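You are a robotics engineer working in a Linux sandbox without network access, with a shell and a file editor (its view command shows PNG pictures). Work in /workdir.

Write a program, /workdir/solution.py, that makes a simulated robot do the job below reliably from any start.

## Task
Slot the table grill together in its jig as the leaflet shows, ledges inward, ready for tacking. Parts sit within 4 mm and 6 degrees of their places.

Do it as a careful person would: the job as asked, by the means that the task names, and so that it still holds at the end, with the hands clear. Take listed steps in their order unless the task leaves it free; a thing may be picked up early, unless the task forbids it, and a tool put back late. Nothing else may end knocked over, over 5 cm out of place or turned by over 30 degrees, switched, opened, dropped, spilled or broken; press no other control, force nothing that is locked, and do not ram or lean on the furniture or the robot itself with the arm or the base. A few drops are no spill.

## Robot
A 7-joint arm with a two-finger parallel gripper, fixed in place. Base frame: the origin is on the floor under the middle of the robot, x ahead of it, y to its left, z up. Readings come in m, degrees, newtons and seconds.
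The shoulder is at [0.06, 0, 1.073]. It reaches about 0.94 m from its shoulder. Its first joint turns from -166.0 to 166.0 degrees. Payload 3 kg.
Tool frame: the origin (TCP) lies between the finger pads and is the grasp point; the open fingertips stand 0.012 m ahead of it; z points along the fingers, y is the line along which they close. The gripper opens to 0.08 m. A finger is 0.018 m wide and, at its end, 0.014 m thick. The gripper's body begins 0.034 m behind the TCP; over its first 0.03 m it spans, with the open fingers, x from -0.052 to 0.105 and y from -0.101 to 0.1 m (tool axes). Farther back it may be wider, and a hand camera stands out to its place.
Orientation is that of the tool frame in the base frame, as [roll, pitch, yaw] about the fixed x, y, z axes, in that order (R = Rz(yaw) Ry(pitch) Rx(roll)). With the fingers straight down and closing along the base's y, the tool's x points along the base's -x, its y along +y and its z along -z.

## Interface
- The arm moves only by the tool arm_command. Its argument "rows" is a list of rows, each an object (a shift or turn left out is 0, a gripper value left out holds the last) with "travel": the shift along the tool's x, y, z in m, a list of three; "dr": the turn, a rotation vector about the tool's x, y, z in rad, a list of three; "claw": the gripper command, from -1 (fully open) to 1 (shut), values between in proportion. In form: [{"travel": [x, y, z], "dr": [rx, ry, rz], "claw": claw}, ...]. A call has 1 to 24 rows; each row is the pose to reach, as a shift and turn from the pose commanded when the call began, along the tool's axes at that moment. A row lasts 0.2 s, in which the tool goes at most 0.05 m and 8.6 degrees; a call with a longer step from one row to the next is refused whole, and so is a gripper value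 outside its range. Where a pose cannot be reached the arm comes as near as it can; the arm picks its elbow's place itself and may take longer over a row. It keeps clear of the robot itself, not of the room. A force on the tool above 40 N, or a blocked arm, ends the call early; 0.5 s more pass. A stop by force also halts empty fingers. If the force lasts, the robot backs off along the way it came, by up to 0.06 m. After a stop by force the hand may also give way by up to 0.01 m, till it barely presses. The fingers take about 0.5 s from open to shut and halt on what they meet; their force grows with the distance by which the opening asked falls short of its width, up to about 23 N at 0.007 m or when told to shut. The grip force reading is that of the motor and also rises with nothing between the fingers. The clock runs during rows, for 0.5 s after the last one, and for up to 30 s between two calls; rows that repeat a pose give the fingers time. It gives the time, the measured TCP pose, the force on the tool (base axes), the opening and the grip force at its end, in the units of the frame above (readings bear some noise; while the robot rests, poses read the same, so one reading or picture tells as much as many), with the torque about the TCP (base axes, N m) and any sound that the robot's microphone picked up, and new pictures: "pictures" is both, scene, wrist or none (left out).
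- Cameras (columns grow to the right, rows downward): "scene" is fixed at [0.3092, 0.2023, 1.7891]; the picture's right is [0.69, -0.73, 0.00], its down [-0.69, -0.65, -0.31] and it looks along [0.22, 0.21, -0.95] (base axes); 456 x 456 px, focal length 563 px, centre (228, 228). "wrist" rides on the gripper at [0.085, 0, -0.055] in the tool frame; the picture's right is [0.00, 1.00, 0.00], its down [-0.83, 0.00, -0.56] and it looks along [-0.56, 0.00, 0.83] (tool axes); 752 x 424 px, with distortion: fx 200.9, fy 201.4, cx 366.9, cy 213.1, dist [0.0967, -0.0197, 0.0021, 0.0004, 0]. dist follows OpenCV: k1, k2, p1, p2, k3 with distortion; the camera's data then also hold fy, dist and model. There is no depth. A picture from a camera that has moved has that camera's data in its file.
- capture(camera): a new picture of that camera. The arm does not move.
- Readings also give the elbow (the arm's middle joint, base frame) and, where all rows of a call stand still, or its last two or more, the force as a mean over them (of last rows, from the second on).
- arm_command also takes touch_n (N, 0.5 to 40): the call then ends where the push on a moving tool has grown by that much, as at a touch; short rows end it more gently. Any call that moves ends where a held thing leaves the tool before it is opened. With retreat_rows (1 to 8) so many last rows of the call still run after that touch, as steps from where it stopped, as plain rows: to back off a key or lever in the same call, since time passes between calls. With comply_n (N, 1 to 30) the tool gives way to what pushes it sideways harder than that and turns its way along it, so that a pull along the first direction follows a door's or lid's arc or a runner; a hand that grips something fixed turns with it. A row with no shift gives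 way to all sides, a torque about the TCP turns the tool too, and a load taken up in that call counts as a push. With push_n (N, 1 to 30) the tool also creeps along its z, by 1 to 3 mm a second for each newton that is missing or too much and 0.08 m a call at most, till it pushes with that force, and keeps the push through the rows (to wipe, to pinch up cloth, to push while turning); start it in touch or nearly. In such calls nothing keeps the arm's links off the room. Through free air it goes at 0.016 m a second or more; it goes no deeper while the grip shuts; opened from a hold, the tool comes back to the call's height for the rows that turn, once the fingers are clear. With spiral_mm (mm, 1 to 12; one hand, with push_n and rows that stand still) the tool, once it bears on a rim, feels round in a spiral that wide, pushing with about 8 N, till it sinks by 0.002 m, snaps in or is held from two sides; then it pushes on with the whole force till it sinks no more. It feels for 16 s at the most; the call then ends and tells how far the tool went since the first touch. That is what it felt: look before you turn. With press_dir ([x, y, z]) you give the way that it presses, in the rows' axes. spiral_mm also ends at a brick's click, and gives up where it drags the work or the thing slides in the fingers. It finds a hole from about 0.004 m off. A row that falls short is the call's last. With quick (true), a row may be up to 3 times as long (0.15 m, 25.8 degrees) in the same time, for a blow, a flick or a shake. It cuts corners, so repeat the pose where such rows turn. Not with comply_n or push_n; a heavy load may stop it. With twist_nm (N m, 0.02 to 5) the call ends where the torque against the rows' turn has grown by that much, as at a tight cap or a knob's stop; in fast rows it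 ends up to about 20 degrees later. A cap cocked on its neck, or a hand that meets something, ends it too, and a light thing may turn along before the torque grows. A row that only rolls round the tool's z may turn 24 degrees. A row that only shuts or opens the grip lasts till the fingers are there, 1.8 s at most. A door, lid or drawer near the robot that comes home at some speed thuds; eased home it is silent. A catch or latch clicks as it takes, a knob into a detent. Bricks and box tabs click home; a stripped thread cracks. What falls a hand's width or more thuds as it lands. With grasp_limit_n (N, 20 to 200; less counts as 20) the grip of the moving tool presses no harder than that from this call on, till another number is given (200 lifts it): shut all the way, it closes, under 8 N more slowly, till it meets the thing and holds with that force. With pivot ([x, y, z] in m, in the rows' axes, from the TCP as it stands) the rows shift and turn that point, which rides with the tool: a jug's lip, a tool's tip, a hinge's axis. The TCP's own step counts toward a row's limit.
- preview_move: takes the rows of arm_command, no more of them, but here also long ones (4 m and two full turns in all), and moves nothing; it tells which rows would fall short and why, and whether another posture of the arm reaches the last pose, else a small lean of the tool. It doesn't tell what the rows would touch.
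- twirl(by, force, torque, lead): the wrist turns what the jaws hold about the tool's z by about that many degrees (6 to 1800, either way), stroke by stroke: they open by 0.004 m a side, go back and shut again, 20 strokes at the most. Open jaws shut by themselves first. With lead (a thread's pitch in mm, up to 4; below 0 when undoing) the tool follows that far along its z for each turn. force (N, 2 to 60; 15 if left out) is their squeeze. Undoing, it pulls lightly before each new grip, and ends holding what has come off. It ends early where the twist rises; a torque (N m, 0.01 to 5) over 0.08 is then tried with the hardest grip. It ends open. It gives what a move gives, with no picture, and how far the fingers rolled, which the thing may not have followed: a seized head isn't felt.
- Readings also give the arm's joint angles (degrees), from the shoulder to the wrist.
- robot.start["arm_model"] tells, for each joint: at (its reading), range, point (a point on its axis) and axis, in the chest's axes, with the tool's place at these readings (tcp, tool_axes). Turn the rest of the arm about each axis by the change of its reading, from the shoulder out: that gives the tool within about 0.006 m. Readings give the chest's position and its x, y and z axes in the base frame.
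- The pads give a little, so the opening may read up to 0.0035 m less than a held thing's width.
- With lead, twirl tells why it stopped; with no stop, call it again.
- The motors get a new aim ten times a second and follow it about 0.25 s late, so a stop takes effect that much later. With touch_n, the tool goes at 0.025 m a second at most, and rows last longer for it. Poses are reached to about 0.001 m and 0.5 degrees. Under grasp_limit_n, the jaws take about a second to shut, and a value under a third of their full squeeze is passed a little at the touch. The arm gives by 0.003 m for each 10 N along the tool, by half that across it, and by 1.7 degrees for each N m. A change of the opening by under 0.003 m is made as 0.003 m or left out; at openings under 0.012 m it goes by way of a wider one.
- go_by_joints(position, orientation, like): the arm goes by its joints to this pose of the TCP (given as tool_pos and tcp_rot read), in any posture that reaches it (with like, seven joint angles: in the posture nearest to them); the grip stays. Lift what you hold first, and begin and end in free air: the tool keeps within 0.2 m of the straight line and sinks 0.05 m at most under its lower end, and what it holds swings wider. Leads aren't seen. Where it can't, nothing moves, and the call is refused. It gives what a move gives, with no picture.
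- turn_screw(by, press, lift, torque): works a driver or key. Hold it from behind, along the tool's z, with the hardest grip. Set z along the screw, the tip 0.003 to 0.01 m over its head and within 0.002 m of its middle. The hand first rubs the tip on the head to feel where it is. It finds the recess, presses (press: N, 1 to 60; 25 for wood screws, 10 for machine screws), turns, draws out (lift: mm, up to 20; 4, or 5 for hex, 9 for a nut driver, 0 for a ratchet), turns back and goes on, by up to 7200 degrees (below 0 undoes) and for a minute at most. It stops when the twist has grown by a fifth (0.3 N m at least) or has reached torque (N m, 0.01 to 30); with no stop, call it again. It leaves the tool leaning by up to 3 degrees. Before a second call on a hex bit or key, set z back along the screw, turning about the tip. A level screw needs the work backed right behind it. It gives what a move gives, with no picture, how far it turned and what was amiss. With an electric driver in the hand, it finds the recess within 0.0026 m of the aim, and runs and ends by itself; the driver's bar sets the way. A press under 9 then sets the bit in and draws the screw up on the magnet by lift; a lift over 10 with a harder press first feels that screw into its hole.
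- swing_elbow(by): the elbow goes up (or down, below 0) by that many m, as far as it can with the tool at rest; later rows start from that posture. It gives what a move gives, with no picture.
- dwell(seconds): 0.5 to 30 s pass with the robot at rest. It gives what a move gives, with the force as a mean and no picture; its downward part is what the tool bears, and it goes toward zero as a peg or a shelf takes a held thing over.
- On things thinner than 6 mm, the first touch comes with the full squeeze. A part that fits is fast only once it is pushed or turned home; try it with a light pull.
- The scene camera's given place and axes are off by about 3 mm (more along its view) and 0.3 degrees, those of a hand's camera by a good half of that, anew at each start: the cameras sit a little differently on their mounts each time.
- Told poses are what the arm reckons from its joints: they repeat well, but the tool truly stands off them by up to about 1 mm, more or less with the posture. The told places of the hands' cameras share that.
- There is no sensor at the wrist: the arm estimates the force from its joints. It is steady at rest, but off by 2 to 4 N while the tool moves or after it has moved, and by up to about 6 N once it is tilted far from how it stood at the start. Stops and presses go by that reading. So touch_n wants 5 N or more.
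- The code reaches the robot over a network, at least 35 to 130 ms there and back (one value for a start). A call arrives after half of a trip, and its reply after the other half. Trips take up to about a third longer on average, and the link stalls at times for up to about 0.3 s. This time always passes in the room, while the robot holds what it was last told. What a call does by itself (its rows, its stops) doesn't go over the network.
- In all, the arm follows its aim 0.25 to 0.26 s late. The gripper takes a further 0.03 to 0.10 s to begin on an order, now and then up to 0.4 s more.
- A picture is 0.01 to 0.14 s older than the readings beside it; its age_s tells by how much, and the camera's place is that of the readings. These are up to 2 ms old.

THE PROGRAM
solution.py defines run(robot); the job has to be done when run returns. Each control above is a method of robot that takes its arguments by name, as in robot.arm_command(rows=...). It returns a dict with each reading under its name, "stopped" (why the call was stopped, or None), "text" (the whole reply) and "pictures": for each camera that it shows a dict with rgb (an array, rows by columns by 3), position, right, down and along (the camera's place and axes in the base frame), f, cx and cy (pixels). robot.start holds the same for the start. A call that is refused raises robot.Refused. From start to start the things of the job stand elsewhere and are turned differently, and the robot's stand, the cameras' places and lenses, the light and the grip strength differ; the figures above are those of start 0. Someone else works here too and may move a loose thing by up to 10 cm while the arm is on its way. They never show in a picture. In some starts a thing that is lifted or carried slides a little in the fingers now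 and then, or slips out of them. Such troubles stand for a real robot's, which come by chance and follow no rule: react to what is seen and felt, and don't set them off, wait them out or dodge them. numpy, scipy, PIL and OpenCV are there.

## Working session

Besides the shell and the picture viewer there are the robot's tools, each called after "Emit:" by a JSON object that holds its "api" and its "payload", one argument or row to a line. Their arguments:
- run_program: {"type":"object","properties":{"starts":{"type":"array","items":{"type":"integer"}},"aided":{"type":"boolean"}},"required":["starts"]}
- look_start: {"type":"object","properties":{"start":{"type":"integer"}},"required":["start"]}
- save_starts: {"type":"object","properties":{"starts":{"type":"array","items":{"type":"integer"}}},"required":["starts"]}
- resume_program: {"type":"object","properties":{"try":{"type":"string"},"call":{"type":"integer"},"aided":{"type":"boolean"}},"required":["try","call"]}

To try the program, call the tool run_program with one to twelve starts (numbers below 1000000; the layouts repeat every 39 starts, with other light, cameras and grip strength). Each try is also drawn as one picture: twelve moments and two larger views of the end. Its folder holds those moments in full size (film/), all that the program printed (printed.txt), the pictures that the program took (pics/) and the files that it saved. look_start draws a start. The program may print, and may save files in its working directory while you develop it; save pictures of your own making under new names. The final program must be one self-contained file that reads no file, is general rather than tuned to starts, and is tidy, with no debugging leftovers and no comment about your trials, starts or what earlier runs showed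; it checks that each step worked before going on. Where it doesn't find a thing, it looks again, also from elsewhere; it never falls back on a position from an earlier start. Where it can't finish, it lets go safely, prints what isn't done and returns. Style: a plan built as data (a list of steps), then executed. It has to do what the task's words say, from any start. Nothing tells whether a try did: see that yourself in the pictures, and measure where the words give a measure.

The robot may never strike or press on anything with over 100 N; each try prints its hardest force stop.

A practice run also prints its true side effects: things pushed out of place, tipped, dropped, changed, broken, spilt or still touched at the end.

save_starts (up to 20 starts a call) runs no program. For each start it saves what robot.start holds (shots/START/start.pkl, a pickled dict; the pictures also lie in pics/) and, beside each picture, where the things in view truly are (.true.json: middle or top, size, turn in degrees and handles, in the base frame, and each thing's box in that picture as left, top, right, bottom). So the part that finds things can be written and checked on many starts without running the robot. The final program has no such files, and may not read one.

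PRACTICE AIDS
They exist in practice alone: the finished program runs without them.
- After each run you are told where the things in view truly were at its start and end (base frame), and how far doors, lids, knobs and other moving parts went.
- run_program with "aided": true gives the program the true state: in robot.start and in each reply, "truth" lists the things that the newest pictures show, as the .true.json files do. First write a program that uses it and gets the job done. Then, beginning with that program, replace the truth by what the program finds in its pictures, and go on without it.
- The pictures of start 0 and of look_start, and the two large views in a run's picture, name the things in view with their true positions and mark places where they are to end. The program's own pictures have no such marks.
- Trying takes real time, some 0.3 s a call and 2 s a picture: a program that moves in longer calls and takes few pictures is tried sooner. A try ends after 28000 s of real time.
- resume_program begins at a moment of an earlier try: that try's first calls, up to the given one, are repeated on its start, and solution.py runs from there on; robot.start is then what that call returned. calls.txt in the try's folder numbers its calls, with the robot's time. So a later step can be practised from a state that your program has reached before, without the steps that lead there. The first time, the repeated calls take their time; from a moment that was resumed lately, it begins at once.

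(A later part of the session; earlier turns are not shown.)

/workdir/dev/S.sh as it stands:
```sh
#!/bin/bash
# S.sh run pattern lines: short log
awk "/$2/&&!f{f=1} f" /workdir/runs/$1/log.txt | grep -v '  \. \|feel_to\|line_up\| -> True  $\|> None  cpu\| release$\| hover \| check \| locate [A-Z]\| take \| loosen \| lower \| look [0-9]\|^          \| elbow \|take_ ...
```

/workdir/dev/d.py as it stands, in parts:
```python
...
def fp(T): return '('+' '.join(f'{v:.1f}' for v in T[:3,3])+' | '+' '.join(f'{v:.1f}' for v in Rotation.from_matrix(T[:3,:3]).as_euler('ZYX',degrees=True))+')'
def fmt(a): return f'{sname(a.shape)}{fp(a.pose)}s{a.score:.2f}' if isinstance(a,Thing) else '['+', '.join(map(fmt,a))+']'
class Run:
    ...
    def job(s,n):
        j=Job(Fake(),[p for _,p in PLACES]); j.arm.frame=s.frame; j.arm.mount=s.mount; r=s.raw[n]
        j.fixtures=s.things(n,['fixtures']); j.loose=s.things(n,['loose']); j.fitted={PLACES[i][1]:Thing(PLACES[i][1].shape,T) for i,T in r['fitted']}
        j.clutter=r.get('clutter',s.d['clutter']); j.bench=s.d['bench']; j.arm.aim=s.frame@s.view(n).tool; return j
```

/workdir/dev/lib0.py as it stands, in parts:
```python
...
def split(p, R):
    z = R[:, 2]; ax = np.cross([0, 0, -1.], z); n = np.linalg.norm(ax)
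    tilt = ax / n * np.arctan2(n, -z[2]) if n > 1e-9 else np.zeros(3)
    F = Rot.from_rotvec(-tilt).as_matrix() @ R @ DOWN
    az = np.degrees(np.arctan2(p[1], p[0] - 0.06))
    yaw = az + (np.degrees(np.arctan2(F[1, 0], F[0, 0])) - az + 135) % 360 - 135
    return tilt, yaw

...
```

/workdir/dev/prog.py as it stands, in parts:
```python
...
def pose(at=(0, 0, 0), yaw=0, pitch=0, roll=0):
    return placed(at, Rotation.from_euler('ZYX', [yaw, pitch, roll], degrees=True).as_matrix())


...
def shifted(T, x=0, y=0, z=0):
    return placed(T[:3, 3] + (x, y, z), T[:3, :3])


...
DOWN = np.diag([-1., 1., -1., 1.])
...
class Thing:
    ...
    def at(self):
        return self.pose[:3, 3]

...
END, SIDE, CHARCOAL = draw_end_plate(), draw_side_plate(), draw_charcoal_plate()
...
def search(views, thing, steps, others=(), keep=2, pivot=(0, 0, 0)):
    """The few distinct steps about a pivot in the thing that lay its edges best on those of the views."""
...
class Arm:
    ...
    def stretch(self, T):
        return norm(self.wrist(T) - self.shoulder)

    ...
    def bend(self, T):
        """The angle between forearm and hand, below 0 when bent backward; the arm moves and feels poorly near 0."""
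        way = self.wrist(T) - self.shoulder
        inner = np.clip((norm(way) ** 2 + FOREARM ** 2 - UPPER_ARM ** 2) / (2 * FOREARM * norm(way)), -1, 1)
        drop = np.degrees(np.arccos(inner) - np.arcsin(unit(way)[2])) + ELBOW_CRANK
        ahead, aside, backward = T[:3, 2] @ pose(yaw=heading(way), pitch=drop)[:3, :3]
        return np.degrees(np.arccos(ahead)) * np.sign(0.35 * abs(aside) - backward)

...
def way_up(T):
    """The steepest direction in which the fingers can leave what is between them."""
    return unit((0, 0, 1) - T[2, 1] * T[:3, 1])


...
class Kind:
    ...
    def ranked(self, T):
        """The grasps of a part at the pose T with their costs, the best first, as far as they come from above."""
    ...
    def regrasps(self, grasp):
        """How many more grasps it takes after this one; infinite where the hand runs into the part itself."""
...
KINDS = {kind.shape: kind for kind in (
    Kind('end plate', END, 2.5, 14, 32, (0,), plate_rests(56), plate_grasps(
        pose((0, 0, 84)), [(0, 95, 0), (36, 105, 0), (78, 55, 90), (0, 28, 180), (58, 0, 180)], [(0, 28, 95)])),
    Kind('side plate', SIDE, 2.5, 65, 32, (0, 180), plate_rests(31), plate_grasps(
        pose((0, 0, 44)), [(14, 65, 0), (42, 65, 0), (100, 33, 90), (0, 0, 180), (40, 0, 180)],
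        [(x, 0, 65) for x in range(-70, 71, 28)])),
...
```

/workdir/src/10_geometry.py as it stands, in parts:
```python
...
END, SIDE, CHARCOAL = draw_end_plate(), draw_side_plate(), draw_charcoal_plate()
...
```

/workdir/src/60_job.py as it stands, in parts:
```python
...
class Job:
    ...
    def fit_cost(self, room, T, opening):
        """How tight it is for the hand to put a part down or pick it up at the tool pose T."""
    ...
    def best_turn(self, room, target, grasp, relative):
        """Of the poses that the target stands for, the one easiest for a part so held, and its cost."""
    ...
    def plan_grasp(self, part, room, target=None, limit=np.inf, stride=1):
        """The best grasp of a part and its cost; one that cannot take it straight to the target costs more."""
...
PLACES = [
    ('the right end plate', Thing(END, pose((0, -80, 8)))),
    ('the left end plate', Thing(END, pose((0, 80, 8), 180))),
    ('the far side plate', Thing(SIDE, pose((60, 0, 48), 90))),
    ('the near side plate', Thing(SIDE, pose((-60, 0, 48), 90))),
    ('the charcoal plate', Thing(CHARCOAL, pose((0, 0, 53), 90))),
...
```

```bash
cd /workdir; cat src/50_grasps.py; cat dev/d.py | head -120
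```

```text
# ---------------------------------------------------------------- grasps and the room for them

FINGERTIP = 12.3
LOW_THINGS, TALL_THINGS = 29, 170
MOST_LEAN = 56
AWKWARD, REGRASP = 6, 20
BACKLASH = 5
FINGER_BOX = np.array([(-11, -67, -34), (11, 67, FINGERTIP)])
HAND_BOXES = np.array([
    [(-21, -102, -75), (21, 102, -34)], [(-28, -102, -125), (28, 102, -75)],
    [(-55, -18, -82), (0, 18, -44)], [(72, -14, -84), (109, 14, -49)], [(0, -6, -102), (85, 6, -70)],
    [(-46, -92, -165), (46, 46, -110)], [(-60, -60, -300), (60, 60, -165)]], float)


def finger_boxes(opening):
    half = opening / 2
    return np.array([[(-9, -half - 14.5, -8), (9, half + 14.5, FINGERTIP)],
                     [(-10, -half - 20, -15), (10, half + 20, -8)],
                     [(-11, -half - 27, -34), (11, half + 27, -15)]])


def box_distance(points, boxes):
    return min(np.maximum(low - points, points - high).max(1).min(initial=99) for low, high in boxes)


def lowest(T, boxes):
    return (np.minimum(boxes[:, 0] * T[2, :3], boxes[:, 1] * T[2, :3]).sum(1) + T[2, 3]).min()


def most_torque(opening):
    """The torque that the pads hold about their closing line; more on the edges of a plate than on its faces."""
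    return 190 if opening > 60 else 130


def way_up(T):
    """The steepest direction in which the fingers can leave what is between them."""
    return unit((0, 0, 1) - T[2, 1] * T[:3, 1])


@dataclass(eq=False)
class Grasp:
    """A tool pose in a part's frame. The pads close on a width along the site's y, at first askew to it."""
    pose: np.ndarray
    site: np.ndarray
    width: float
    opening: float
    cost: float
    shallow: bool = False
    askew: float = 0

    def closed(self, relative):
        """The part's pose in the tool frame once the pads have closed flat on it."""
        site = relative @ self.site
        x, y = unit(site[:3, 0] * (1, 0, 1)), np.array([0, np.sign(site[1, 1]), 0])
        axes = np.c_[x, y, np.cross(x, y)]
        return placed(-axes @ (inv(site)[:3, 3] * (1, 0, 1)), axes) @ inv(self.site)

    @cached_property
    def grip(self):
        return self.closed(inv(self.pose))


def grasps(site, width, openings, shifts=(0,), pitches=(0,), rolls=(0,), depths=(None,), extra=0):
    """Grasps down along a site's z; a depth is how far the lowest finger corner goes past the site."""
    for opening, shift, pitch, roll, depth, yaw in itertools.product(openings, shifts, pitches, rolls, depths, (0, 180)):
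        cost = (shift / 30) ** 2 + (pitch / 12) ** 2 + (roll / 4) ** 2 + (openings[0] - opening) / 6 + yaw / 1800
        back, past = 0, FINGERTIP
        if depth is not None:
            past = depth - 9 * abs(np.sin(np.radians(pitch))) - (opening / 2 + 14.5) * abs(np.sin(np.radians(roll)))
            back = FINGERTIP - past / np.cos(np.radians(pitch))
            bite = FINGERTIP - back + 9 * abs(np.tan(np.radians(pitch))) - width / 2 * abs(np.sin(np.radians(roll)))
            cost += (depths[0] - depth) / 6 + max(0, 3.5 - bite) * 2 if bite > 1.2 else np.inf
        if cost < np.inf:
            yield Grasp(site @ hand((shift, 0, 0), yaw, pitch, roll) @ pose((0, 0, -back)), site, width, opening,
                        cost + extra, past < 5)


def pinches(site, most=50, aside=0):
    """Grasps of a sheet's edge, out of which the site's z points; askew, they turn the sheet as they close."""
    for bite, pitch, askew, yaw in itertools.product((20, 13, 8), span(30, 15), (*span(50, 10), 35, -35, 45, -45), (0, 180)):
        turn = np.radians(abs(askew))
        opening = max(16, bite * np.tan(turn) + 4 / np.cos(turn) + 4)
        edge = (0, np.sign(askew) * (4 - opening / 2) * min(abs(askew) / 30, 1), FINGERTIP - bite)
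        slipping = (askew / 40) ** 4 * (2 + (20 - bite) ** 2 / 15 + abs(aside) / 20)
        if abs(askew) <= most:
            yield Grasp(site @ hand((0, 0, 0), yaw, pitch, askew) @ inv(pose(edge)), site, 3, opening,
                        AWKWARD + (20 - bite) / 4 + (pitch / 20) ** 2 + slipping, askew=abs(askew))


def plate_grasps(site, edges, across):
    """The usual grasp, pinches at edges (x, z, turn), and grasps from edge to edge (x, low z, high z)."""
    yield from grasps(site, 3, (16, 12))
    for (x, z, turn), side in itertools.product(edges, (1, -1)):
        yield from pinches(pose((side * x, 0, z), pitch=side * turn), 30 if turn else 50, x) if x or side > 0 else ()
    for (x, low, high), roll in itertools.product(across, (90, -90)):
        site, width = pose((x, 0, (low + high) / 2), roll=roll) @ pose((0, 0, 1.5)), high - low
        yield from grasps(site, width, (80, width + 8), (0,), span(30, 10), (0,), (7.5, 4.4, 2), AWKWARD + abs(x) / 14)
        for lean in (5, -5, 10, -10):
            yield from grasps(site, width, (80,), (0,), span(20, 10), (lean,), 1.6 * abs(lean) + np.array([6, 4, 2]),
                              AWKWARD + abs(x) / 14 - lean ** 2 / 25)


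def charcoal_grasps():
    yield from grasps(pose((0, 0, 30)), 4, (22, 14), span(12, 12), span(30, 10), span(20, 4))
    for turn, half in ((0, 56.3), (90, 76.3), (180, 56.3), (270, 76.3)):
        yield from pinches(pose((0, 0, 1.5), turn, roll=90) @ pose((0, 0, half)))


def rod_grasps():
    """Anywhere along it, and with the fingers barely open for one that lies among its fellows on the grill."""
    yield from grasps(np.eye(4), 9.2, (22, 16), (*span(72, 12), 66, -66), span(40, 10), span(6, 3), (11, 7, 4.4, 2.8))
    yield from grasps(np.eye(4), 9.2, (13.4,), span(36, 12), span(20, 10), (0,), (11, 7), 3)


def handle_grasps():
    """By the bars from either side, by the roller's ends, and across the roller."""
    for roll in (0, 180):
        yield from grasps(pose((19.5, 0, 12), roll=roll) @ pose((0, 0, 2.5)), 25, (40, 32), (0,), span(20, 10), span(8, 4))
    for turn in range(0, 360, 10):
        yield from grasps(pose((44, 0, 11), pitch=turn), 70, (80,), depths=(12, 8, 4), extra=AWKWARD)
    for y, closing, turn in itertools.product((-24, 0, 24), (0, 90), range(0, 360, 15)):
        site = pose((44, y, 11), pitch=closing) @ pose(yaw=90, pitch=turn)
        yield from grasps(site, 22, (32,), depths=(12, 8), extra=AWKWARD + 2)


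@dataclass(eq=False)
class Rest:
    """A way to lie: the pose, the regrasps still needed from it, and from how far off a part topples into it."""
    pose: np.ndarray
    regrasps: int
    slack: float


@dataclass(eq=False)
class Kind:
    """What the hand needs to know of a part: entry is the height over its place at which it meets its guides."""
    name: str
    shape: Shape
    weight: float
    entry: float
    slide: float
    turns: tuple
    rests: list
    grasps: list

    def __post_init__(self):
        self.grasps = list(self.grasps)
        self.costs = np.array([grasp.cost for grasp in self.grasps])
        self.poses = np.array([grasp.pose for grasp in self.grasps])

    def ranked(self, T):
        """The grasps of a part at the pose T with their costs, the best first, as far as they come from above."""
        lean = np.degrees(np.arccos(np.clip(-self.poses[:, :3, 2] @ T[2, :3], -1, 1)))
        torque = self.weight * np.cross(self.shape.middle - self.poses[:, :3, 3], T[2, :3])
        torque = abs(np.sum(torque * self.poses[:, :3, 1], 1))
        costs = self.costs + (np.maximum(lean - 25, 0) / 12) ** 2 + np.interp(torque, (70, 130, 190), (0, 4, 22))
        return ((costs[i], self.grasps[i]) for i in np.argsort(costs)
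                if lean[i] < MOST_LEAN and torque[i] < most_torque(self.grasps[i].opening))

    def letting_go(self, rest, grip, opening):
        """The pose from which a part so held settles into this rest, with the hand clear of the bench; or None."""
        lean, resting = np.degrees(lean_and_yaw(rest.pose @ inv(grip))[0]), apply(rest.pose, self.shape.cloud)
        for less in np.arange(0, rest.slack + 1, 5):
            P = nudge(np.r_[0, 0, 0, -less * unit(lean)]) @ rest.pose
            points = apply(P, self.shape.cloud)
            foot = points[:, 2] < points[:, 2].min() + 1
            P = shifted(P, *(resting - points)[foot, :2].mean(0), resting[:, 2].min() - points[:, 2].min())
            T = P @ inv(grip)
            fall = max(0, 0.5 - lowest(T, finger_boxes(opening)), 4 - lowest(T, HAND_BOXES))
            torque = self.weight * np.cross(apply(grip, self.shape.middle), T[2, :3])[1]
            if norm(lean) - less < MOST_LEAN - 4 and fall < 6 and abs(torque) < most_torque(opening):
                return shifted(P, z=fall)
        return None

    @cache
    def regrasps(self, grasp):
        """How many more grasps it takes after this one; infinite where the hand runs into the part itself."""
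        points = apply(grasp.grip, self.shape.cloud)
        beside = points[abs(points[:, 1]) > grasp.width / 2 + 1]
        if (box_distance(beside, finger_boxes(grasp.opening)) < 0.5
                or box_distance(np.vstack([points, apply(inv(grasp.pose), self.shape.cloud)]), HAND_BOXES) < 1.5):
            return np.inf
        return next((rest.regrasps for rest in self.rests
                     if self.letting_go(rest, grasp.grip, grasp.width + 5) is not None), np.inf)


SHELF_HEIGHT = 70


def plate_rests(middle):
    """Upright in the rack, level on the top edges of two others, or flat on the bench."""
    level = [pose((0, -middle, 1.5), yaw, roll=roll) for yaw, roll in ((0, -90), (180, 90))]
    return [Rest(pose((0, 0, RACK_FLOOR)), 0, 0), *(Rest(shifted(T, z=SHELF_HEIGHT), 1, 0) for T in level),
            *(Rest(T, 2, 65) for T in level)]


KINDS = {kind.shape: kind for kind in (
    Kind('end plate', END, 2.5, 14, 32, (0,), plate_rests(56), plate_grasps(
        pose((0, 0, 84)), [(0, 95, 0), (36, 105, 0), (78, 55, 90), (0, 28, 180), (58, 0, 180)], [(0, 28, 95)])),
    Kind('side plate', SIDE, 2.5, 65, 32, (0, 180), plate_rests(31), plate_grasps(
        pose((0, 0, 44)), [(14, 65, 0), (42, 65, 0), (100, 33, 90), (0, 0, 180), (40, 0, 180)],
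        [(x, 0, 65) for x in range(-70, 71, 28)])),
    Kind('charcoal plate', CHARCOAL, 2.5, 60, 10, (0, 180), [Rest(np.eye(4), 0, 60)], charcoal_grasps()),
    Kind('rod', ROD, 0.9, 10, 8, (0, 180), [Rest(pose((0, 0, 5)), 0, 20)], rod_grasps()),
    Kind('handle', HANDLE, 0.8, 24, 10, (0,),
         [Rest(np.eye(4), 0, 30), Rest(pose((0, 0, 6), pitch=-90), 1, 15), Rest(pose((0, 0, 24), roll=180), 2, 30)],
         handle_grasps()))}


def pushes(part, way):
    """Poses of the shut fingers to move a part this way from: (cost, pose, whether they press on its top)."""
    cloud, left = part.cloud, np.cross((0, 0, 1), way)
    ahead, aside = (cloud - part.middle) @ way, (cloud - part.middle) @ left
    rolls = part.shape is ROD and abs(part.pose[:3, 0] @ way) < 0.9
    rear = cloud[np.argmin(np.where(abs(aside) < 7, ahead + abs(aside), np.inf))]
    if part.shape is ROD and not rolls:
        rear = apply(part.pose, (-76 * np.sign(part.pose[:3, 0] @ way), 0, 0))
    tops = [max(np.flatnonzero(norm((cloud - cloud[i])[:, :2], axis=1) < 17), key=lambda k: cloud[k, 2])
            for i in thinned(cloud * (1, 1, 0), 30)]
    for turn, pitch in itertools.product(range(0, 360, 90), span(30, 10)):
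        T = hand((0, 0, 0), heading(way) + turn, pitch) @ pose((0, 0, -FINGERTIP))
        tip = apply(T, lattice((-9, 9), (-14.5, 14.5), (FINGERTIP - 8, FINGERTIP))[:, :3])
        if part.shape in (ROD, HANDLE):
            lane = cloud[abs((cloud - rear) @ left) < (tip @ left).max() + 2]
            at = rear + (((lane - rear) @ way).min() - (tip @ way).max() - BACKLASH) * way
            yield abs(pitch) / 10, shifted(T, *at[:2], max(cloud[:, 2].min(), 0) + 1.5 - tip[:, 2].min()), False
        for k in tops if not (rolls or part.shape is ROD and pitch and turn % 180) else ():
            cost = 1 + abs(pitch) / 10 + abs(aside[k]) / 15 + max(0, -ahead[k]) / 40
            yield cost, shifted(T, *cloud[k] - (0, 0, tip[:, 2].min())), True


def sparse(points):
    points = points[points[:, 2] > 10]
    return points[np.unique(np.round(points / 5), axis=0, return_index=True)[1]]


class Room:
    """The free space among things and clutter; the hand comes from above, so for it all things reach down to the bench."""

    def __init__(self, things, clutter):
        solid = np.vstack([thing.cloud for thing in things])
        self.points, solid = np.vstack([clutter, solid]), sparse(solid)
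        self.high = sparse(np.vstack([clutter, *(solid - (0, 0, drop) for drop in range(0, 120, 20))]))
        self.tree = cKDTree(self.points)

    def for_fingers(self, T, opening):
        """The clearance of the fingers, in which that under their tips counts fivefold."""
        boxes = finger_boxes(opening)
        near = apply(inv(T), self.points[self.tree.query_ball_point(T[:3, 3], opening / 2 + 48)])
        return min(box_distance(near * (1, 1, 5), boxes * (1, 1, 5)), 5 * lowest(T, boxes))

    def for_hand(self, T):
        near = (self.high - T[:3, 3]) @ T[:3, :3]
        near = near[(near[:, 2] < -10) & (abs(near[:, 0] - 25) < 110) & (abs(near[:, 1]) < 125)]
        return min(box_distance(near, HAND_BOXES), lowest(T, HAND_BOXES), 22)

    def for_points(self, points, most=40):
        return self.tree.query(points, distance_upper_bound=most)[0].min()

    def for_part(self, thing):
        return self.for_points(thing.cloud[::3])

    def lets_slide(self, thing, shift, sill):
        """Whether a thing can slide by this shift without running into anything higher than a sill."""
        cloud, heights = thing.cloud, self.points[:, 2]
        level = self.points[(heights > cloud[:, 2].min() + sill) & (heights < cloud[:, 2].max() + 9), :2]
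        swept = level[depth_in(footprint(np.vstack([cloud, cloud + shift])), level) > 2]
        return (depth_in(footprint(cloud), swept) > -1).all()

    def way_out(self, thing):
        """The shortest level shift that brings a thing out from under whatever hangs over it."""
        cloud = thing.cloud
        over = cKDTree(self.points[self.points[:, 2] > max(cloud[:, 2].max() + 5, 45), :2])
        for length in range(0, 100, 8):
            shifts = [length * pose(yaw=turn)[:3, 0] for turn in range(0, 360, 30 if length else 360)]
            gaps = [over.query((cloud[::3] + shift)[:, :2], distance_upper_bound=30)[0].min() for shift in shifts]
            for k in np.argsort(gaps)[::-1]:
                if gaps[k] > (6 if length else 3) and self.lets_slide(thing, shifts[k], 7):
                    return shifts[k]
        return np.zeros(3)

    def headroom(self, T, boxes, margin):
        """The height at which the tool lifts these boxes over all things here but the very tall."""
        upright = pose(T[:3, 3], heading(T[:3, 1]))
        corners = apply(inv(upright) @ T, [list(itertools.product(*box.T)) for box in boxes])
        low, high = corners.min(1), corners.max(1)
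        points = self.high[(self.high[:, 2] > LOW_THINGS) & (self.high[:, 2] < TALL_THINGS)]
        flat = apply(inv(upright), points)[:, None, :2]
        under = ((flat > low[:, :2] - margin) & (flat < high[:, :2] + margin)).all(2)
        return (np.max(under * points[:, 2:], 0, initial=LOW_THINGS) - low[:, 2]).max() + margin

    def tightness(self, T, opening):
        """A cost that grows as the hand's clearances shrink; infinite where it does not fit."""
        fingers = self.for_fingers(T, opening)
        body = self.for_hand(T) if fingers > 0.8 else 0
        return max(0, 5 - fingers) + max(0, 12 - body) / 2 if body > 1.5 else np.inf


import sys,pickle,glob,time,os; sys.path.insert(0,'/workdir/dev')
from prog import *
import prog
np.set_printoptions(suppress=True,precision=2,linewidth=190)
def unpack(d):
    return View(dict(d['pic'],rgb=cv2.imdecode(d['png'],1)),d['camera'],d['tool'],d['gap'])
def survey(s):
    d=pickle.load(open(sorted(glob.glob(f'/workdir/runs/*_start{s}/survey.pkl'))[-1],'rb')); d['views']=[unpack(v) for v in d['views']]
    j,m=calibrate(d['views'][:7],np.eye(4)); d['frame']=d['frame']@j.pose; d['mount']=m
    for v in d['views']: v.tool=inv(j.pose)@v.tool; v.camera=v.tool@m
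    return d
def overlay(view,things,others=(),K=2,crop=True,size=(900,600),gain=1.3):
    im=cv2.convertScaleAbs(cv2.resize(view.rgb[:,:,::-1],None,fx=K,fy=K,interpolation=cv2.INTER_CUBIC),alpha=gain); all_=[]
    for t in things:
        X,D=view.outline(t,[o for o in others if o is not t])
        if not len(X): continue
        w=view.match(X,D,1.5)[1]; uv=view.project(X)[0]; all_.append(uv)
        for q,ww in zip(uv,w): cv2.circle(im,tuple(np.round((q+0.5)*K-0.5).astype(int).tolist()),max(1,K//2),(0,255,0) if ww>0.3 else (0,0,255),-1)
    if crop and all_:
        uv=np.vstack(all_); lo=np.maximum(uv.min(0)-15,0).astype(int)*K; hi=(uv.max(0)+15).astype(int)*K; im=im[lo[1]:hi[1],lo[0]:hi[0]]
    return fitin(im,size)
def fitin(im,size):
    k=min(size[0]/im.shape[1],size[1]/im.shape[0]); im=cv2.resize(im,None,fx=k,fy=k,interpolation=cv2.INTER_AREA); c=np.zeros((size[1],size[0],3),np.uint8); c[:im.shape[0],:im.shape[1]]=im[:size[1],:size[0]]; return c
def show(ims,n=2,name='a'):
    ims=list(ims)
    while len(ims)%n: ims.append(0*ims[0])
    cv2.imwrite(f'/workdir/v/{name}.png',np.vstack([np.hstack(ims[i:i+n]) for i in range(0,len(ims),n)]))
NAMES={'grill rod':(ROD,(0,0,0)),'grill handle':(HANDLE,(24.5,0,12)),'charcoal plate':(CHARCOAL,(0,0,14)),'end plate':(END,(0,6,52.5)),'side plate':(SIDE,(0,0,32.5))}
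def truth_of(d,shape):
    out=[]
    for t in d['truth']:
        if t['name'] in NAMES and NAMES[t['name']][0] is shape: out.append(inv(d['frame'])@pose(np.array(t['centre'])*1000,t.get('yaw',0))@pose(-np.array(NAMES[t['name']][1])))
    return out
def report(d,shape,things):
    TT=truth_of(d,shape); out=[]
    for t in things:
        e=min((offset(T,t.pose) for T in TT),key=lambda e:norm(e[:3]),default=None)
        ok=e is not None and norm(e[:3])<20
        out.append(f"{getattr(t,'strength',0):.2f}/{t.score:.2f}"+(f"[{e[0]:.1f} {e[1]:.1f} {e[2]:.1f} {(heading(t.pose[:,0])-heading(min(TT,key=lambda T:norm(T[:3,3]-t.at))[:,0])+90)%180-90:.1f}]" if ok else f" X({t.at[0]:.0f},{t.at[1]:.0f},{t.at[2]:.0f},{heading(t.pose[:,0]):.0f})"))
    return f'({len(TT)}) '+'  '.join(out)
class Fake:
    def __init__(s): s.start=pickle.load(open('/workdir/shots/0/start.pkl','rb'))
def job_of(d):
    j=Job(Fake(),[p for _,p in PLACES]); j.arm.frame=d['frame']; j.arm.mount=d['mount']; j.take_stock(d['views']); return j
def planview(j,views,K=1):
    m=Map(views,*BENCH_AREA); im=np.ascontiguousarray(np.clip(m.layer(8)*[120,95,70],0,255).astype(np.uint8)[::-1,::-1,::-1]); top=m.cells[-1,-1]
    px=lambda P:np.round((top-P[:,:2])/CELL).astype(int)
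    for z,c in ((21,(0,255,0)),(45,(0,255,255)),(61,(0,128,255)),(101,(0,0,255))):
        q=px(j.clutter[j.clutter[:,2]==z]); im[q[:,0],q[:,1]]=c
    for t in j.things: cv2.polylines(im,[cv2.convexHull(px(t.cloud)[:,::-1].astype(np.int32))],True,(255,0,255))
    cv2.polylines(im,[px(j.bench)[:,::-1].astype(np.int32)],True,(255,255,0))
    return im
SHAPES=dict(JIG=JIG,END=END,SIDE=SIDE,CHARCOAL=CHARCOAL,ROD=ROD,HANDLE=HANDLE,ROD_RACK=ROD_RACK,PLATE_RACK=PLATE_RACK)
def sname(sh): return next(k for k,v in SHAPES.items() if v is sh)
def fp(T): return '('+' '.join(f'{v:.1f}' for v in T[:3,3])+' | '+' '.join(f'{v:.1f}' for v in Rotation.from_matrix(T[:3,:3]).as_euler('ZYX',degrees=True))+')'
def fmt(a): return f'{sname(a.shape)}{fp(a.pose)}s{a.score:.2f}' if isinstance(a,Thing) else '['+', '.join(map(fmt,a))+']'
class Run:
    def __init__(s,name):
        s.dir=sorted(glob.glob(f'/workdir/runs/{name}' if '_' in str(name) else f'/workdir/runs/*_start{name}'))[-1]
        s.d=pickle.load(open(s.dir+'/views.pkl','rb')); s.raw=s.d['views']; s.frame=s.d['frame']; s.mount=s.d['mount']
    def view(s,n):
        r=s.raw[n]; v=unpack(r); v.tool=inv(s.frame)@r['frame']@v.tool; v.camera=v.tool@s.mount; return v
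    def views(s,ns): return [s.view(n) for n in ns]
    def survey(s):
        n=0
        while n<len(s.raw) and s.raw[n]['stack'][0] in('measure_jig','survey') : n+=1
        return s.views([i for i in range(n) if 'spot_jig' not in s.raw[i]['stack']])
    def things(s,n,kinds=('fixtures','loose','fitted')):
        r=s.raw[n]; out=[]
        for k in kinds: out+=[Thing(PLACES[t[0]][1].shape if k=='fitted' else SHAPES[t[0]],t[1]) for t in r[k]]
        return out
    def held(s,n):
        h=s.raw[n]['held'][0]; return Thing(SHAPES[h[0]],s.view(n).tool@h[1])
    def truth(s,n,shape): return truth_of(dict(truth=s.raw[n]['truth'],frame=s.frame),shape)
    def job(s,n):
        j=Job(Fake(),[p for _,p in PLACES]); j.arm.frame=s.frame; j.arm.mount=s.mount; r=s.raw[n]
        j.fixtures=s.things(n,['fixtures']); j.loose=s.things(n,['loose']); j.fitted={PLACES[i][1]:Thing(PLACES[i][1].shape,T) for i,T in r['fitted']}
        j.clutter=r.get('clutter',s.d['clutter']); j.bench=s.d['bench']; j.arm.aim=s.frame@s.view(n).tool; return j
```

```bash
cd /workdir; dev/S.sh 043_start407 'fit' 80 | cut -c1-200; grep -n "STOP" runs/043_start407/log.txt | cut -c1-250 | grep -v touch | head -20
```

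```text
180 pick END(-19 160 6 | 0 0 0)s0.65 G(0 0 84 | 0 0 0) o16 w3 a0 c0.0
194 put END(0 -80 8 | 0 0 0)s0.00 14 None
199 read_grip -> None END(0 0 84 | 180 0 180)s0.00 
217 pick END(-19 203 6 | 0 0 -0)s0.50 G(0 0 84 | 180 0 0) o16 w3 a0 c0.1
232 put END(0 80 8 | 180 0 0)s0.00 14 None
242 read_grip -> None END(0 0 83 | 0 0 180)s0.00 
262 pick SIDE(-19 297 6 | 0 0 0)s0.49 G(0 0 44 | 0 0 0) o16 w3 a0 c0.0
280 read_grip -> None SIDE(0 0 43 | 180 0 180)s0.00 
309 pick SIDE(-19 254 6 | 0 0 0)s0.41 G(0 0 44 | 0 0 0) o16 w3 a0 c0.0
327 STOP r 8: the force on the tool passed its limit at 53 N (the readings are from after the stop) tool(-19 252 86 | 13 0 1) F [-0.4, 3.3, 0.1] gap 6
327 set_down (-20 297 6 | 0 0 0) SIDE(-20 297 6 | 0 0 0)s0.00 35 15
377 strays HANDLE [-168 40. ] [HANDLE(-141 38 0 | 179 0 -0)s0.54, HANDLE(-141 38 0 | 179 0 -0)s0.54]
416 pick SIDE(-26 297 6 | 0 0 0)s0.68 G(0 0 44 | 0 0 0) o16 w3 a0 c0.0
438 read_grip -> None SIDE(0 0 44 | -180 0 -180)s0.00 
463 pick CHARCOAL(76 -246 0 | 85 0 -0)s0.67 G(0 0 30 | 0 0 0) o22 w4 a0 c0.0
478 read_grip -> None CHARCOAL(0 0 35 | -180 1 180)s0.52 
508 pick ROD(-125 -314 19 | 0 0 0)s1.00 G(0 0 7 | 0 0 0) o22 w9 a0 c1.1
519 put ROD(0 -56 109 | 0 0 0)s0.00 10 None
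524 read_grip -> None ROD(0 0 7 | -180 0 -180)s0.00 
541 pick ROD(-125 -234 20 | 0 0 0)s0.97 G(12 0 7 | 0 0 0) o22 w9 a0 c1.3
554 put ROD(0 -28 109 | 0 0 0)s0.00 10 None
558 read_grip -> None ROD(12 0 7 | -180 0 -180)s0.00 
575 pick ROD(-110 -193 8 | 60 2 0)s0.86 G(-1 0 6 | 0 -10 0) o22 w9 a0 c1.4
584 put ROD(0 0 109 | 0 0 0)s0.00 10 None
592 read_grip -> None ROD(0 0 7 | -180 -9 -180)s0.00 
609 pick ROD(-236 -143 5 | 85 0 0)s1.00 G(-13 0 9 | 180 10 0) o22 w9 a0 c2.1
627 put ROD(0 28 109 | 0 0 0)s0.00 10 None
636 read_grip -> None ROD(11 0 10 | 0 -10 180)s0.00 
656 pick ROD(-34 -379 5 | 4 0 0)s1.00 G(-36 0 9 | 0 0 0) o22 w9 a0 c4.2
670 put ROD(0 56 109 | 0 0 0)s0.00 10 None
677 read_grip -> None ROD(-35 0 10 | -180 0 -180)s0.00 
695 pick HANDLE(-158 133 0 | 113 0 0)s0.35 G(19 0 14 | 0 -10 0) o40 w25 a0 c0.7
708 put HANDLE(0 -80 89 | -90 0 0)s0.00 24 None
719 read_grip -> None HANDLE(21 0 11 | 179 -8 178)s0.58 
746 pick HANDLE(-140 38 0 | 179 0 0)s0.54 G(19 0 14 | 180 10 0) o40 w25 a0 c0.8
754 put HANDLE(0 80 89 | 90 0 0)s0.00 24 None
762 read_grip -> None HANDLE(-22 0 10 | 0 -10 -179)s0.66 
780 withdraw
269: 327.2 c139       STOP stopped in row 8: the force on the tool passed its limit at 53 N (the readings are from after the stop) tool(-19.0 252.3 86.5 | 13.0 -0.9 1.1) F [-0.4, 3.3, 0.1] gap 6.3 []
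```

```bash
cd /workdir; sed -n 250,285p runs/043_start407/log.txt | cut -c1-220; sed -n 135,143p runs/043_start407/calls.txt | cut -c1-400; ls runs/043_start407 runs/043_start407/film
```

```text
 301.5 c129 fit -> None  cpu 5
 301.5 c129 fit SIDE(-60.0 0.0 48.0 | 90.0 0.0 0.0)s0.00
 301.5 c129  loosen SIDE(-19.7 253.7 6.3 | -0.1 -0.1 -0.4)s0.41
 301.5 c129   locate SIDE(-19.7 253.7 6.3 | -0.1 -0.1 -0.4)s0.41
 305.5 c130       . 13 tool(-19.3 308.7 146.7 | -179.9 -0.1 -0.2) F [-0.8, -0.1, 2.3] gap 80.0 0.1N J [8, 5, 9, 143, -1, 31, -161]
 306.4 c131    look 35 tool(-19.2 308.5 146.9 | -179.9 -0.2 -0.2) gap 80.0
 308.5 c132       . 6 tool(-19.4 198.5 146.2 | -179.9 -0.0 -0.3) F [-0.3, -1.2, 1.8] gap 80.0 0.1N J [1, 2, 3, 147, 0, 30, -175]
 309.4 c133    look 36 tool(-19.2 198.4 146.1 | -179.9 -0.1 -0.2) gap 80.0
 309.4 c133   locate -> None  cpu 3
 309.4 c133  loosen -> None  cpu 3
 309.4 c133  take SIDE(-19.3 254.5 6.5 | -0.0 -0.0 0.1)s0.41 SIDE(-60.0 0.0 48.0 | 90.0 0.0 0.0)s0.00
 309.4 c133   pick SIDE(-19.3 254.5 6.5 | -0.0 -0.0 0.1)s0.41 G(0.0 0.0 44.0 | 0.0 0.0 0.0) o16 w3 a0 c0.0
 317.6 c134       . 24 tool(-19.1 249.4 136.3 | 16.6 -0.1 0.5) F [-0.3, -1.3, 0.0] gap 15.5 0.0N J [12, 5, -1, 146, 1, 28, -6]
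 319.4 c135       . 5 tool(-19.4 254.4 105.8 | -0.2 0.1 0.2) F [0.6, 0.3, 1.4] gap 15.5 0.0N J [18, 9, -6, 146, 3, 24, 9]
 320.2 c136       . 1 tool(-19.5 254.5 104.7 | -0.2 0.1 0.1) F [0.3, -0.1, 2.4] gap 15.5 0.0N J [18, 10, -6, 145, 3, 24, 9]
 323.4 c137       . 13 tool(-19.4 254.4 50.6 | -0.2 0.1 0.2) F [-1.2, 1.3, 0.7] gap 15.5 0.1N J [17, 19, -4, 144, 5, 16, 7]
 324.7 c138       . 2 tool(-19.5 254.6 50.7 | -0.1 0.1 0.2) F [-1.7, 2.7, 0.9] gap 2.9 41.7N J [16, 19, -4, 144, 5, 16, 7]
 324.7 c138  put SIDE(-60.0 0.0 48.0 | 90.0 0.0 0.0)s0.00 65 <bound method Job.mesh_side_plate of <<run_path>.Job object at 0x7f70731bd550>>
 324.7 c138   hover SIDE(-60.0 0.0 48.0 | 90.0 0.0 0.0)s0.00 65
 327.2 c139       STOP stopped in row 8: the force on the tool passed its limit at 53 N (the readings are from after the stop) tool(-19.0 252.3 86.5 | 13.0 -0.9 1.1) F [-0.4, 3.3, 0.1] gap 6.3 []
 327.2 c139   hover !! Bumped the arm was stopped (stopped in row 8: the force on the tool passed its limit at 53 N (the readings are from after the stop); the commanded pose is now the measured one)
 327.2 c139  put !! Bumped the arm was stopped (stopped in row 8: the force on the tool passed its limit at 53 N (the readings are from after the stop); the commanded pose is now the measured one)
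 327.2 c139 fit !! Bumped the arm was stopped (stopped in row 8: the force on the tool passed its limit at 53 N (the readings are from after the stop); the commanded pose is now the measured one)
 327.2 c139 lay_aside
 327.2 c139  set_down (-20.2 297.2 6.0 | 0.1 0.0 0.0) SIDE(-20.2 297.2 6.0 | 0.1 0.0 0.0)s0.00 35 15
 329.0 c140      . 5 tool(-21.7 297.6 116.0 | 1.4 0.4 -0.2) F [0.2, -0.3, -2.2] gap 2.7 42.0N J [20, 9, -3, 144, 1, 26, 15]
 329.8 c141      . 1 tool(-20.6 297.0 117.7 | 1.3 0.4 -0.2) F [-0.6, -1.8, -2.0] gap 2.7 42.0N J [20, 9, -3, 144, 1, 27, 14]
 329.8 c141   feel_to (-20.2 297.2 -9.0 | 0.1 0.0 0.0) [ 1.1 -0.4  0.9]
 332.0 c142       STOP stopped in row 8: touch tool(-20.2 296.8 103.3 | 1.3 0.4 -0.2) F [-0.5, -1.7, -1.1] gap 2.7 []
 332.0 c142   feel_to -> 68.20  
 332.0 c142   release
 333.2 c143       . 2 tool(-20.2 296.9 103.4 | 1.3 0.4 -0.2) F [-0.7, -1.4, 1.8] gap 13.7 0.0N J [20, 11, -3, 143, 1, 25, 14]
 335.1 c144       . 6 tool(-21.0 296.8 138.4 | 1.3 0.3 -0.2) F [-2.0, 0.4, 0.8] gap 13.7 0.1N J [20, 6, -3, 144, 0, 30, 15]
 335.1 c144 survey
 335.1 c144  check_grill
 338.1 c145     . 11 tool(59.1 59.8 190.0 | 0.2 9.9 0.1) F [0.0, -0.1, -0.2] gap 79.8 0.0N J [3, 13, -14, 121, 2, 54, -12]
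135 317.6 s arm_command
136 319.4 s arm_command
137 320.2 s arm_command
138 323.4 s arm_command
139 324.7 s arm_command
140 327.2 s arm_command
141 329.0 s arm_command
142 329.8 s arm_command
143 332.0 s arm_command
runs/043_start407:
calls.txt
film
film.png
log.txt
pics
printed.txt
solution.py
views.pkl

runs/043_start407/film:
00_0s.png
01_21s.png
02_48s.png
03_104s.png
04_143s.png
05_188s.png
06_252s.png
07_318s.png
08_413s.png
09_513s.png
10_638s.png
11_783s.png
```

```bash
cd /workdir/dev; cat > c_.py <<'E'
from d import *
r=Run('043_start408'); j=r.job(56)
print(fmt(j.loose))
p=[t for t in j.loose if t.shape is SIDE and t.at[2]>100][0]
room=j.room(p)
g,c=j.plan_grasp(p,room,PLACES[2][1]); T=p.pose@g.pose
print(fp(T),c,j.arm.stretch(T),j.arm.stretch(shifted(T,z=40)),j.arm.stretch(shifted(T,*54*way_up(T))), fp(shifted(T,*54*way_up(T))), j.arm.bend(T))
for P in (pose((-1.7,12.7,188),85.1,4.8,45)@DOWN,):
    print(j.arm.stretch(P))
print(j.arm.shoulder)
n=0
for cost,g in KINDS[SIDE].ranked(p.pose):
    T=p.pose@g.pose; f=j.fit_cost(room,T,g.opening)
    if f<np.inf:
        print(round(cost,1),KINDS[SIDE].regrasps(g),round(f,1),fp(T),round(j.arm.stretch(T)),round(j.best_turn(room,PLACES[2][1],g,g.grip)[1],1)); n+=1
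        if n>60: break
E
python c_.py; grep -n "set_down\|lay_aside" ../runs/043_start408/log.txt | head
```

```text
[SIDE(-19.8 297.3 6.9 | 0.1 0.1 0.1)s0.00, ROD(-125.5 -194.6 19.9 | -0.2 -0.1 -0.0)s0.00, ROD(-125.0 -154.3 20.2 | -0.2 -0.0 0.0)s0.00, ROD(-125.0 -234.2 19.9 | -0.2 -0.0 -0.0)s0.00, ROD(-125.0 -274.1 19.8 | -0.2 -0.0 0.0)s0.00, ROD(-14.1 -352.8 5.2 | 169.3 -0.2 0.0)s0.00, HANDLE(-161.0 -84.6 0.5 | 146.7 -0.1 0.1)s0.00, HANDLE(-185.2 86.7 0.4 | -21.7 -0.0 0.1)s0.00, CHARCOAL(44.3 -227.1 -0.3 | 70.4 -0.2 -0.1)s0.00, SIDE(-86.6 0.9 115.1 | -90.2 0.0 -90.0)s0.00]
(-33.2 14.7 117.0 | 89.8 -0.0 -130.0) 13.102777651012573 702.2992788353829 702.574260190533 743.6948262036316 (8.1 14.6 151.7 | 89.8 -0.0 -130.0) 115.09688779938189
719.2635420726367
[-632.12  -31.49  332.38]
7.0 1 0.0 (-54.0 14.8 121.4 | 89.8 -0.0 180.0) 492 inf
7.0 1 0.0 (-54.1 -13.2 121.4 | 89.8 -0.0 180.0) 490 inf
7.1 1 0.0 (-54.1 -13.2 121.4 | -90.2 0.0 -180.0) 490 inf
7.1 1 0.0 (-54.0 14.8 121.4 | -90.2 0.0 -180.0) 492 inf
7.5 1 0.0 (-54.0 14.8 124.5 | 89.8 -0.0 180.0) 492 inf
7.5 1 0.0 (-54.1 -13.2 124.5 | 89.8 -0.0 180.0) 490 inf
7.6 1 0.0 (-53.9 -13.2 119.6 | 89.8 -0.0 -175.0) 509 inf
7.6 1 0.0 (-54.4 -13.2 119.6 | 89.8 -0.0 175.0) 473 inf
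7.6 1 0.0 (-53.8 14.8 119.6 | 89.8 -0.0 -175.0) 511 inf
7.6 1 0.0 (-54.3 14.8 119.6 | 89.8 -0.0 175.0) 474 inf
7.6 1 0.0 (-54.1 -13.2 124.5 | -90.2 0.0 -180.0) 490 inf
7.6 1 0.0 (-54.0 14.8 124.5 | -90.2 0.0 -180.0) 492 inf
7.7 1 0.0 (-54.3 14.8 119.6 | -90.2 0.0 -175.0) 474 inf
7.7 1 0.0 (-53.8 14.8 119.6 | -90.2 0.0 175.0) 511 inf
7.7 1 0.0 (-54.4 -13.2 119.6 | -90.2 0.0 -175.0) 473 inf
7.7 1 0.0 (-53.9 -13.2 119.6 | -90.2 0.0 175.0) 509 inf
7.7 1 0.0 (-54.1 -14.3 122.7 | 89.8 -10.0 180.0) 490 inf
7.7 1 0.0 (-54.1 -12.1 122.7 | 89.8 10.0 180.0) 493 inf
7.7 1 0.0 (-54.0 15.9 122.7 | 89.8 10.0 180.0) 496 inf
7.7 1 0.0 (-54.0 13.7 122.7 | 89.8 -10.0 180.0) 490 inf
7.8 1 0.0 (-54.0 15.9 122.7 | -90.2 -10.0 -180.0) 496 inf
7.8 1 0.0 (-54.0 13.7 122.7 | -90.2 10.0 -180.0) 490 inf
7.8 1 0.0 (-54.1 -14.3 122.7 | -90.2 10.0 -180.0) 490 inf
7.8 1 0.0 (-54.1 -12.1 122.7 | -90.2 -10.0 -180.0) 493 inf
7.9 1 0.0 (-54.6 -13.2 121.6 | 89.8 -0.0 175.0) 472 inf
7.9 1 0.0 (-53.7 -13.2 121.6 | 89.8 -0.0 -175.0) 509 inf
7.9 1 0.0 (-54.5 14.8 121.6 | 89.8 -0.0 175.0) 474 inf
7.9 1 0.0 (-53.6 14.8 121.6 | 89.8 -0.0 -175.0) 511 inf
8.0 1 0.0 (-54.5 14.8 121.6 | -90.2 0.0 -175.0) 474 inf
8.0 1 0.0 (-53.6 14.8 121.6 | -90.2 0.0 175.0) 511 inf
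8.0 1 0.0 (-54.6 -13.2 121.6 | -90.2 0.0 -175.0) 472 inf
8.0 1 0.0 (-53.7 -13.2 121.6 | -90.2 0.0 175.0) 509 inf
8.2 1 0.0 (-54.1 -13.2 121.4 | 89.8 -0.0 180.0) 490 inf
8.2 1 0.0 (-54.0 14.8 121.4 | 89.8 -0.0 180.0) 492 inf
8.2 1 0.0 (-54.1 -14.9 125.8 | 89.8 -10.0 180.0) 490 inf
8.2 1 0.0 (-54.0 13.1 125.8 | 89.8 -10.0 180.0) 490 inf
8.2 1 0.0 (-54.0 16.4 125.8 | 89.8 10.0 180.0) 496 inf
8.2 1 0.0 (-54.1 -11.6 125.8 | 89.8 10.0 180.0) 493 inf
8.3 1 0.0 (-53.6 15.5 121.0 | 89.8 10.0 -175.0) 515 inf
8.3 1 0.0 (-54.5 -12.4 121.0 | 89.8 10.0 175.0) 475 inf
8.3 1 0.0 (-53.7 14.0 121.0 | 89.8 -10.0 -175.0) 509 inf
8.3 1 0.0 (-53.7 -14.0 121.0 | 89.8 -10.0 -175.0) 509 inf
8.3 1 0.0 (-53.7 -12.5 121.0 | 89.8 10.0 -175.0) 512 inf
8.3 1 0.0 (-54.4 14.0 121.0 | 89.8 -10.0 175.0) 472 inf
8.3 1 0.0 (-54.5 -14.0 121.0 | 89.8 -10.0 175.0) 472 inf
8.3 1 0.0 (-54.4 15.6 121.0 | 89.8 10.0 175.0) 478 inf
8.3 1 0.0 (-54.1 -13.2 121.4 | -90.2 0.0 -180.0) 490 inf
8.3 1 0.0 (-54.0 14.8 121.4 | -90.2 0.0 -180.0) 492 inf
8.3 1 0.0 (-54.1 -11.6 125.8 | -90.2 -10.0 -180.0) 493 inf
8.3 1 0.0 (-54.0 13.1 125.8 | -90.2 10.0 -180.0) 490 inf
8.3 1 0.0 (-54.0 16.4 125.8 | -90.2 -10.0 -180.0) 496 inf
8.3 1 0.0 (-54.1 -14.9 125.8 | -90.2 10.0 -180.0) 490 inf
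8.4 1 0.0 (-54.4 14.0 121.0 | -90.2 10.0 -175.0) 472 inf
8.4 1 0.0 (-53.7 -14.0 121.0 | -90.2 10.0 175.0) 509 inf
8.4 1 0.0 (-53.7 -12.5 121.0 | -90.2 -10.0 175.0) 512 inf
8.4 1 0.0 (-53.7 14.0 121.0 | -90.2 10.0 175.0) 509 inf
8.4 1 0.0 (-54.5 -12.4 121.0 | -90.2 -10.0 -175.0) 475 inf
8.4 1 0.0 (-53.6 15.5 121.0 | -90.2 -10.0 175.0) 515 inf
8.4 1 0.0 (-54.4 15.6 121.0 | -90.2 -10.0 -175.0) 478 inf
8.4 1 0.0 (-54.5 -14.0 121.0 | -90.2 10.0 -175.0) 472 inf
8.6 1 0.0 (-53.6 -12.1 123.0 | 89.8 10.0 -175.0) 512 inf
72: 117.9 c46   lay_aside
263: 346.3 c143  lay_aside
264: 346.3 c143   set_down (-86.8 0.1 115.5 | -90.1 0.0 -90.0) SIDE(-86.8 0.1 115.5 | -90.1 0.0 -90.0)s0.00 12 3
274: 379.8 c149  lay_aside -> None  cpu 12
```

```bash
cd /workdir; grep -h "read_grip -> " runs/0[34]*/log.txt | grep -E "SIDE|END" | python -c "
import sys,re,collections
out=[]
for l in sys.stdin:
    m=re.search(r'(SIDE|END)\(([-\d. ]+)\|([-\d. ]+)\)',l)
    if m:
        p=list(map(float,m[2].split())); r=list(map(float,m[3].split()))
        base=44 if m[1]=='SIDE' else 84
        out.append((m[1],p[0],p[2]-base,r[1]))
print(len(out))
print([o for o in out if abs(o[2])>4 or abs(o[3])>4])
"; grep -h "passed its limit" runs/0[34]*/log.txt | grep STOP | cut -c1-200 | tail -50; grep -n "PLATE_RACK *=" -A6 src/10_geometry.py
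```

```text
224
[('SIDE', 13.6, 12.5, -0.1), ('END', 11.2, -2.5, -4.4), ('END', 11.2, -2.5, -4.4), ('END', 9.2, 7.0, 5.1)]
 867.5 c166       STOP stopped in row 1: the force on the tool passed its limit at 40 N (the readings are from after the stop) tool(-191.2 3.3 14.9 | 6.3 -10.1 0.0) F [0.3, -1.5, 2.5] gap 24.9 []
 695.7 c297       STOP stopped in row 2: the force on the tool passed its limit at 40 N (the readings are from after the stop) tool(-242.7 24.1 18.1 | -91.1 19.7 0.1) F [0.0, 1.0, 1.3] gap 9.2 []
 696.3 c298       STOP stopped in row 1: the force on the tool passed its limit at 40 N (the readings are from after the stop) tool(-242.5 24.5 15.3 | -91.0 19.8 0.2) F [0.2, 1.0, 0.4] gap 9.2 []
 829.0 c364       STOP stopped in row 11: the force on the tool passed its limit at 41 N (the readings are from after the stop) tool(-113.8 17.4 64.5 | -0.2 -4.7 0.2) F [1.0, -0.3, 1.7] gap 40.0 []
 751.3 c22        STOP stopped in row 8: the force on the tool passed its limit at 41 N (the readings are from after the stop) tool(-4.5 316.1 108.4 | 85.0 -1.6 1.0) F [1.6, 3.7, 0.3] gap 64.4 []
 611.7 c266       STOP stopped in row 1: the force on the tool passed its limit at 40 N (the readings are from after the stop) tool(-168.5 163.0 15.0 | 110.0 10.2 0.1) F [-2.3, -2.3, 3.5] gap 33.9 []
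 648.5 c282       STOP stopped in row 9: the force on the tool passed its limit at 40 N (the readings are from after the stop) tool(-189.8 -45.0 15.8 | -3.0 9.8 0.0) F [-1.1, -1.7, 1.7] gap 39.8 []
 832.6 c430       STOP stopped in row 1: the force on the tool passed its limit at 40 N (the readings are from after the stop) tool(-213.2 105.2 14.8 | -45.2 9.8 -0.1) F [-0.7, -0.3, 2.2] gap 29.7 []
 213.0 c84         STOP stopped in row 11: the force on the tool passed its limit at 40 N (the readings are from after the stop) tool(-158.1 39.0 14.5 | -179.8 -9.9 -0.0) F [-0.3, 1.2, -1.5] gap 25.0 
 327.2 c139       STOP stopped in row 8: the force on the tool passed its limit at 53 N (the readings are from after the stop) tool(-19.0 252.3 86.5 | 13.0 -0.9 1.1) F [-0.4, 3.3, 0.1] gap 6.3 []
 731.0 c340       STOP stopped in row 9: the force on the tool passed its limit at 40 N (the readings are from after the stop) tool(-158.4 182.6 14.8 | 18.3 9.8 -0.2) F [1.7, -0.2, 0.5] gap 39.7 []
 604.7 c269       STOP stopped in row 1: the force on the tool passed its limit at 40 N (the readings are from after the stop) tool(-192.1 -61.4 12.9 | 49.2 -0.6 -0.0) F [-1.1, -1.3, -1.7] gap 17.0 []
```

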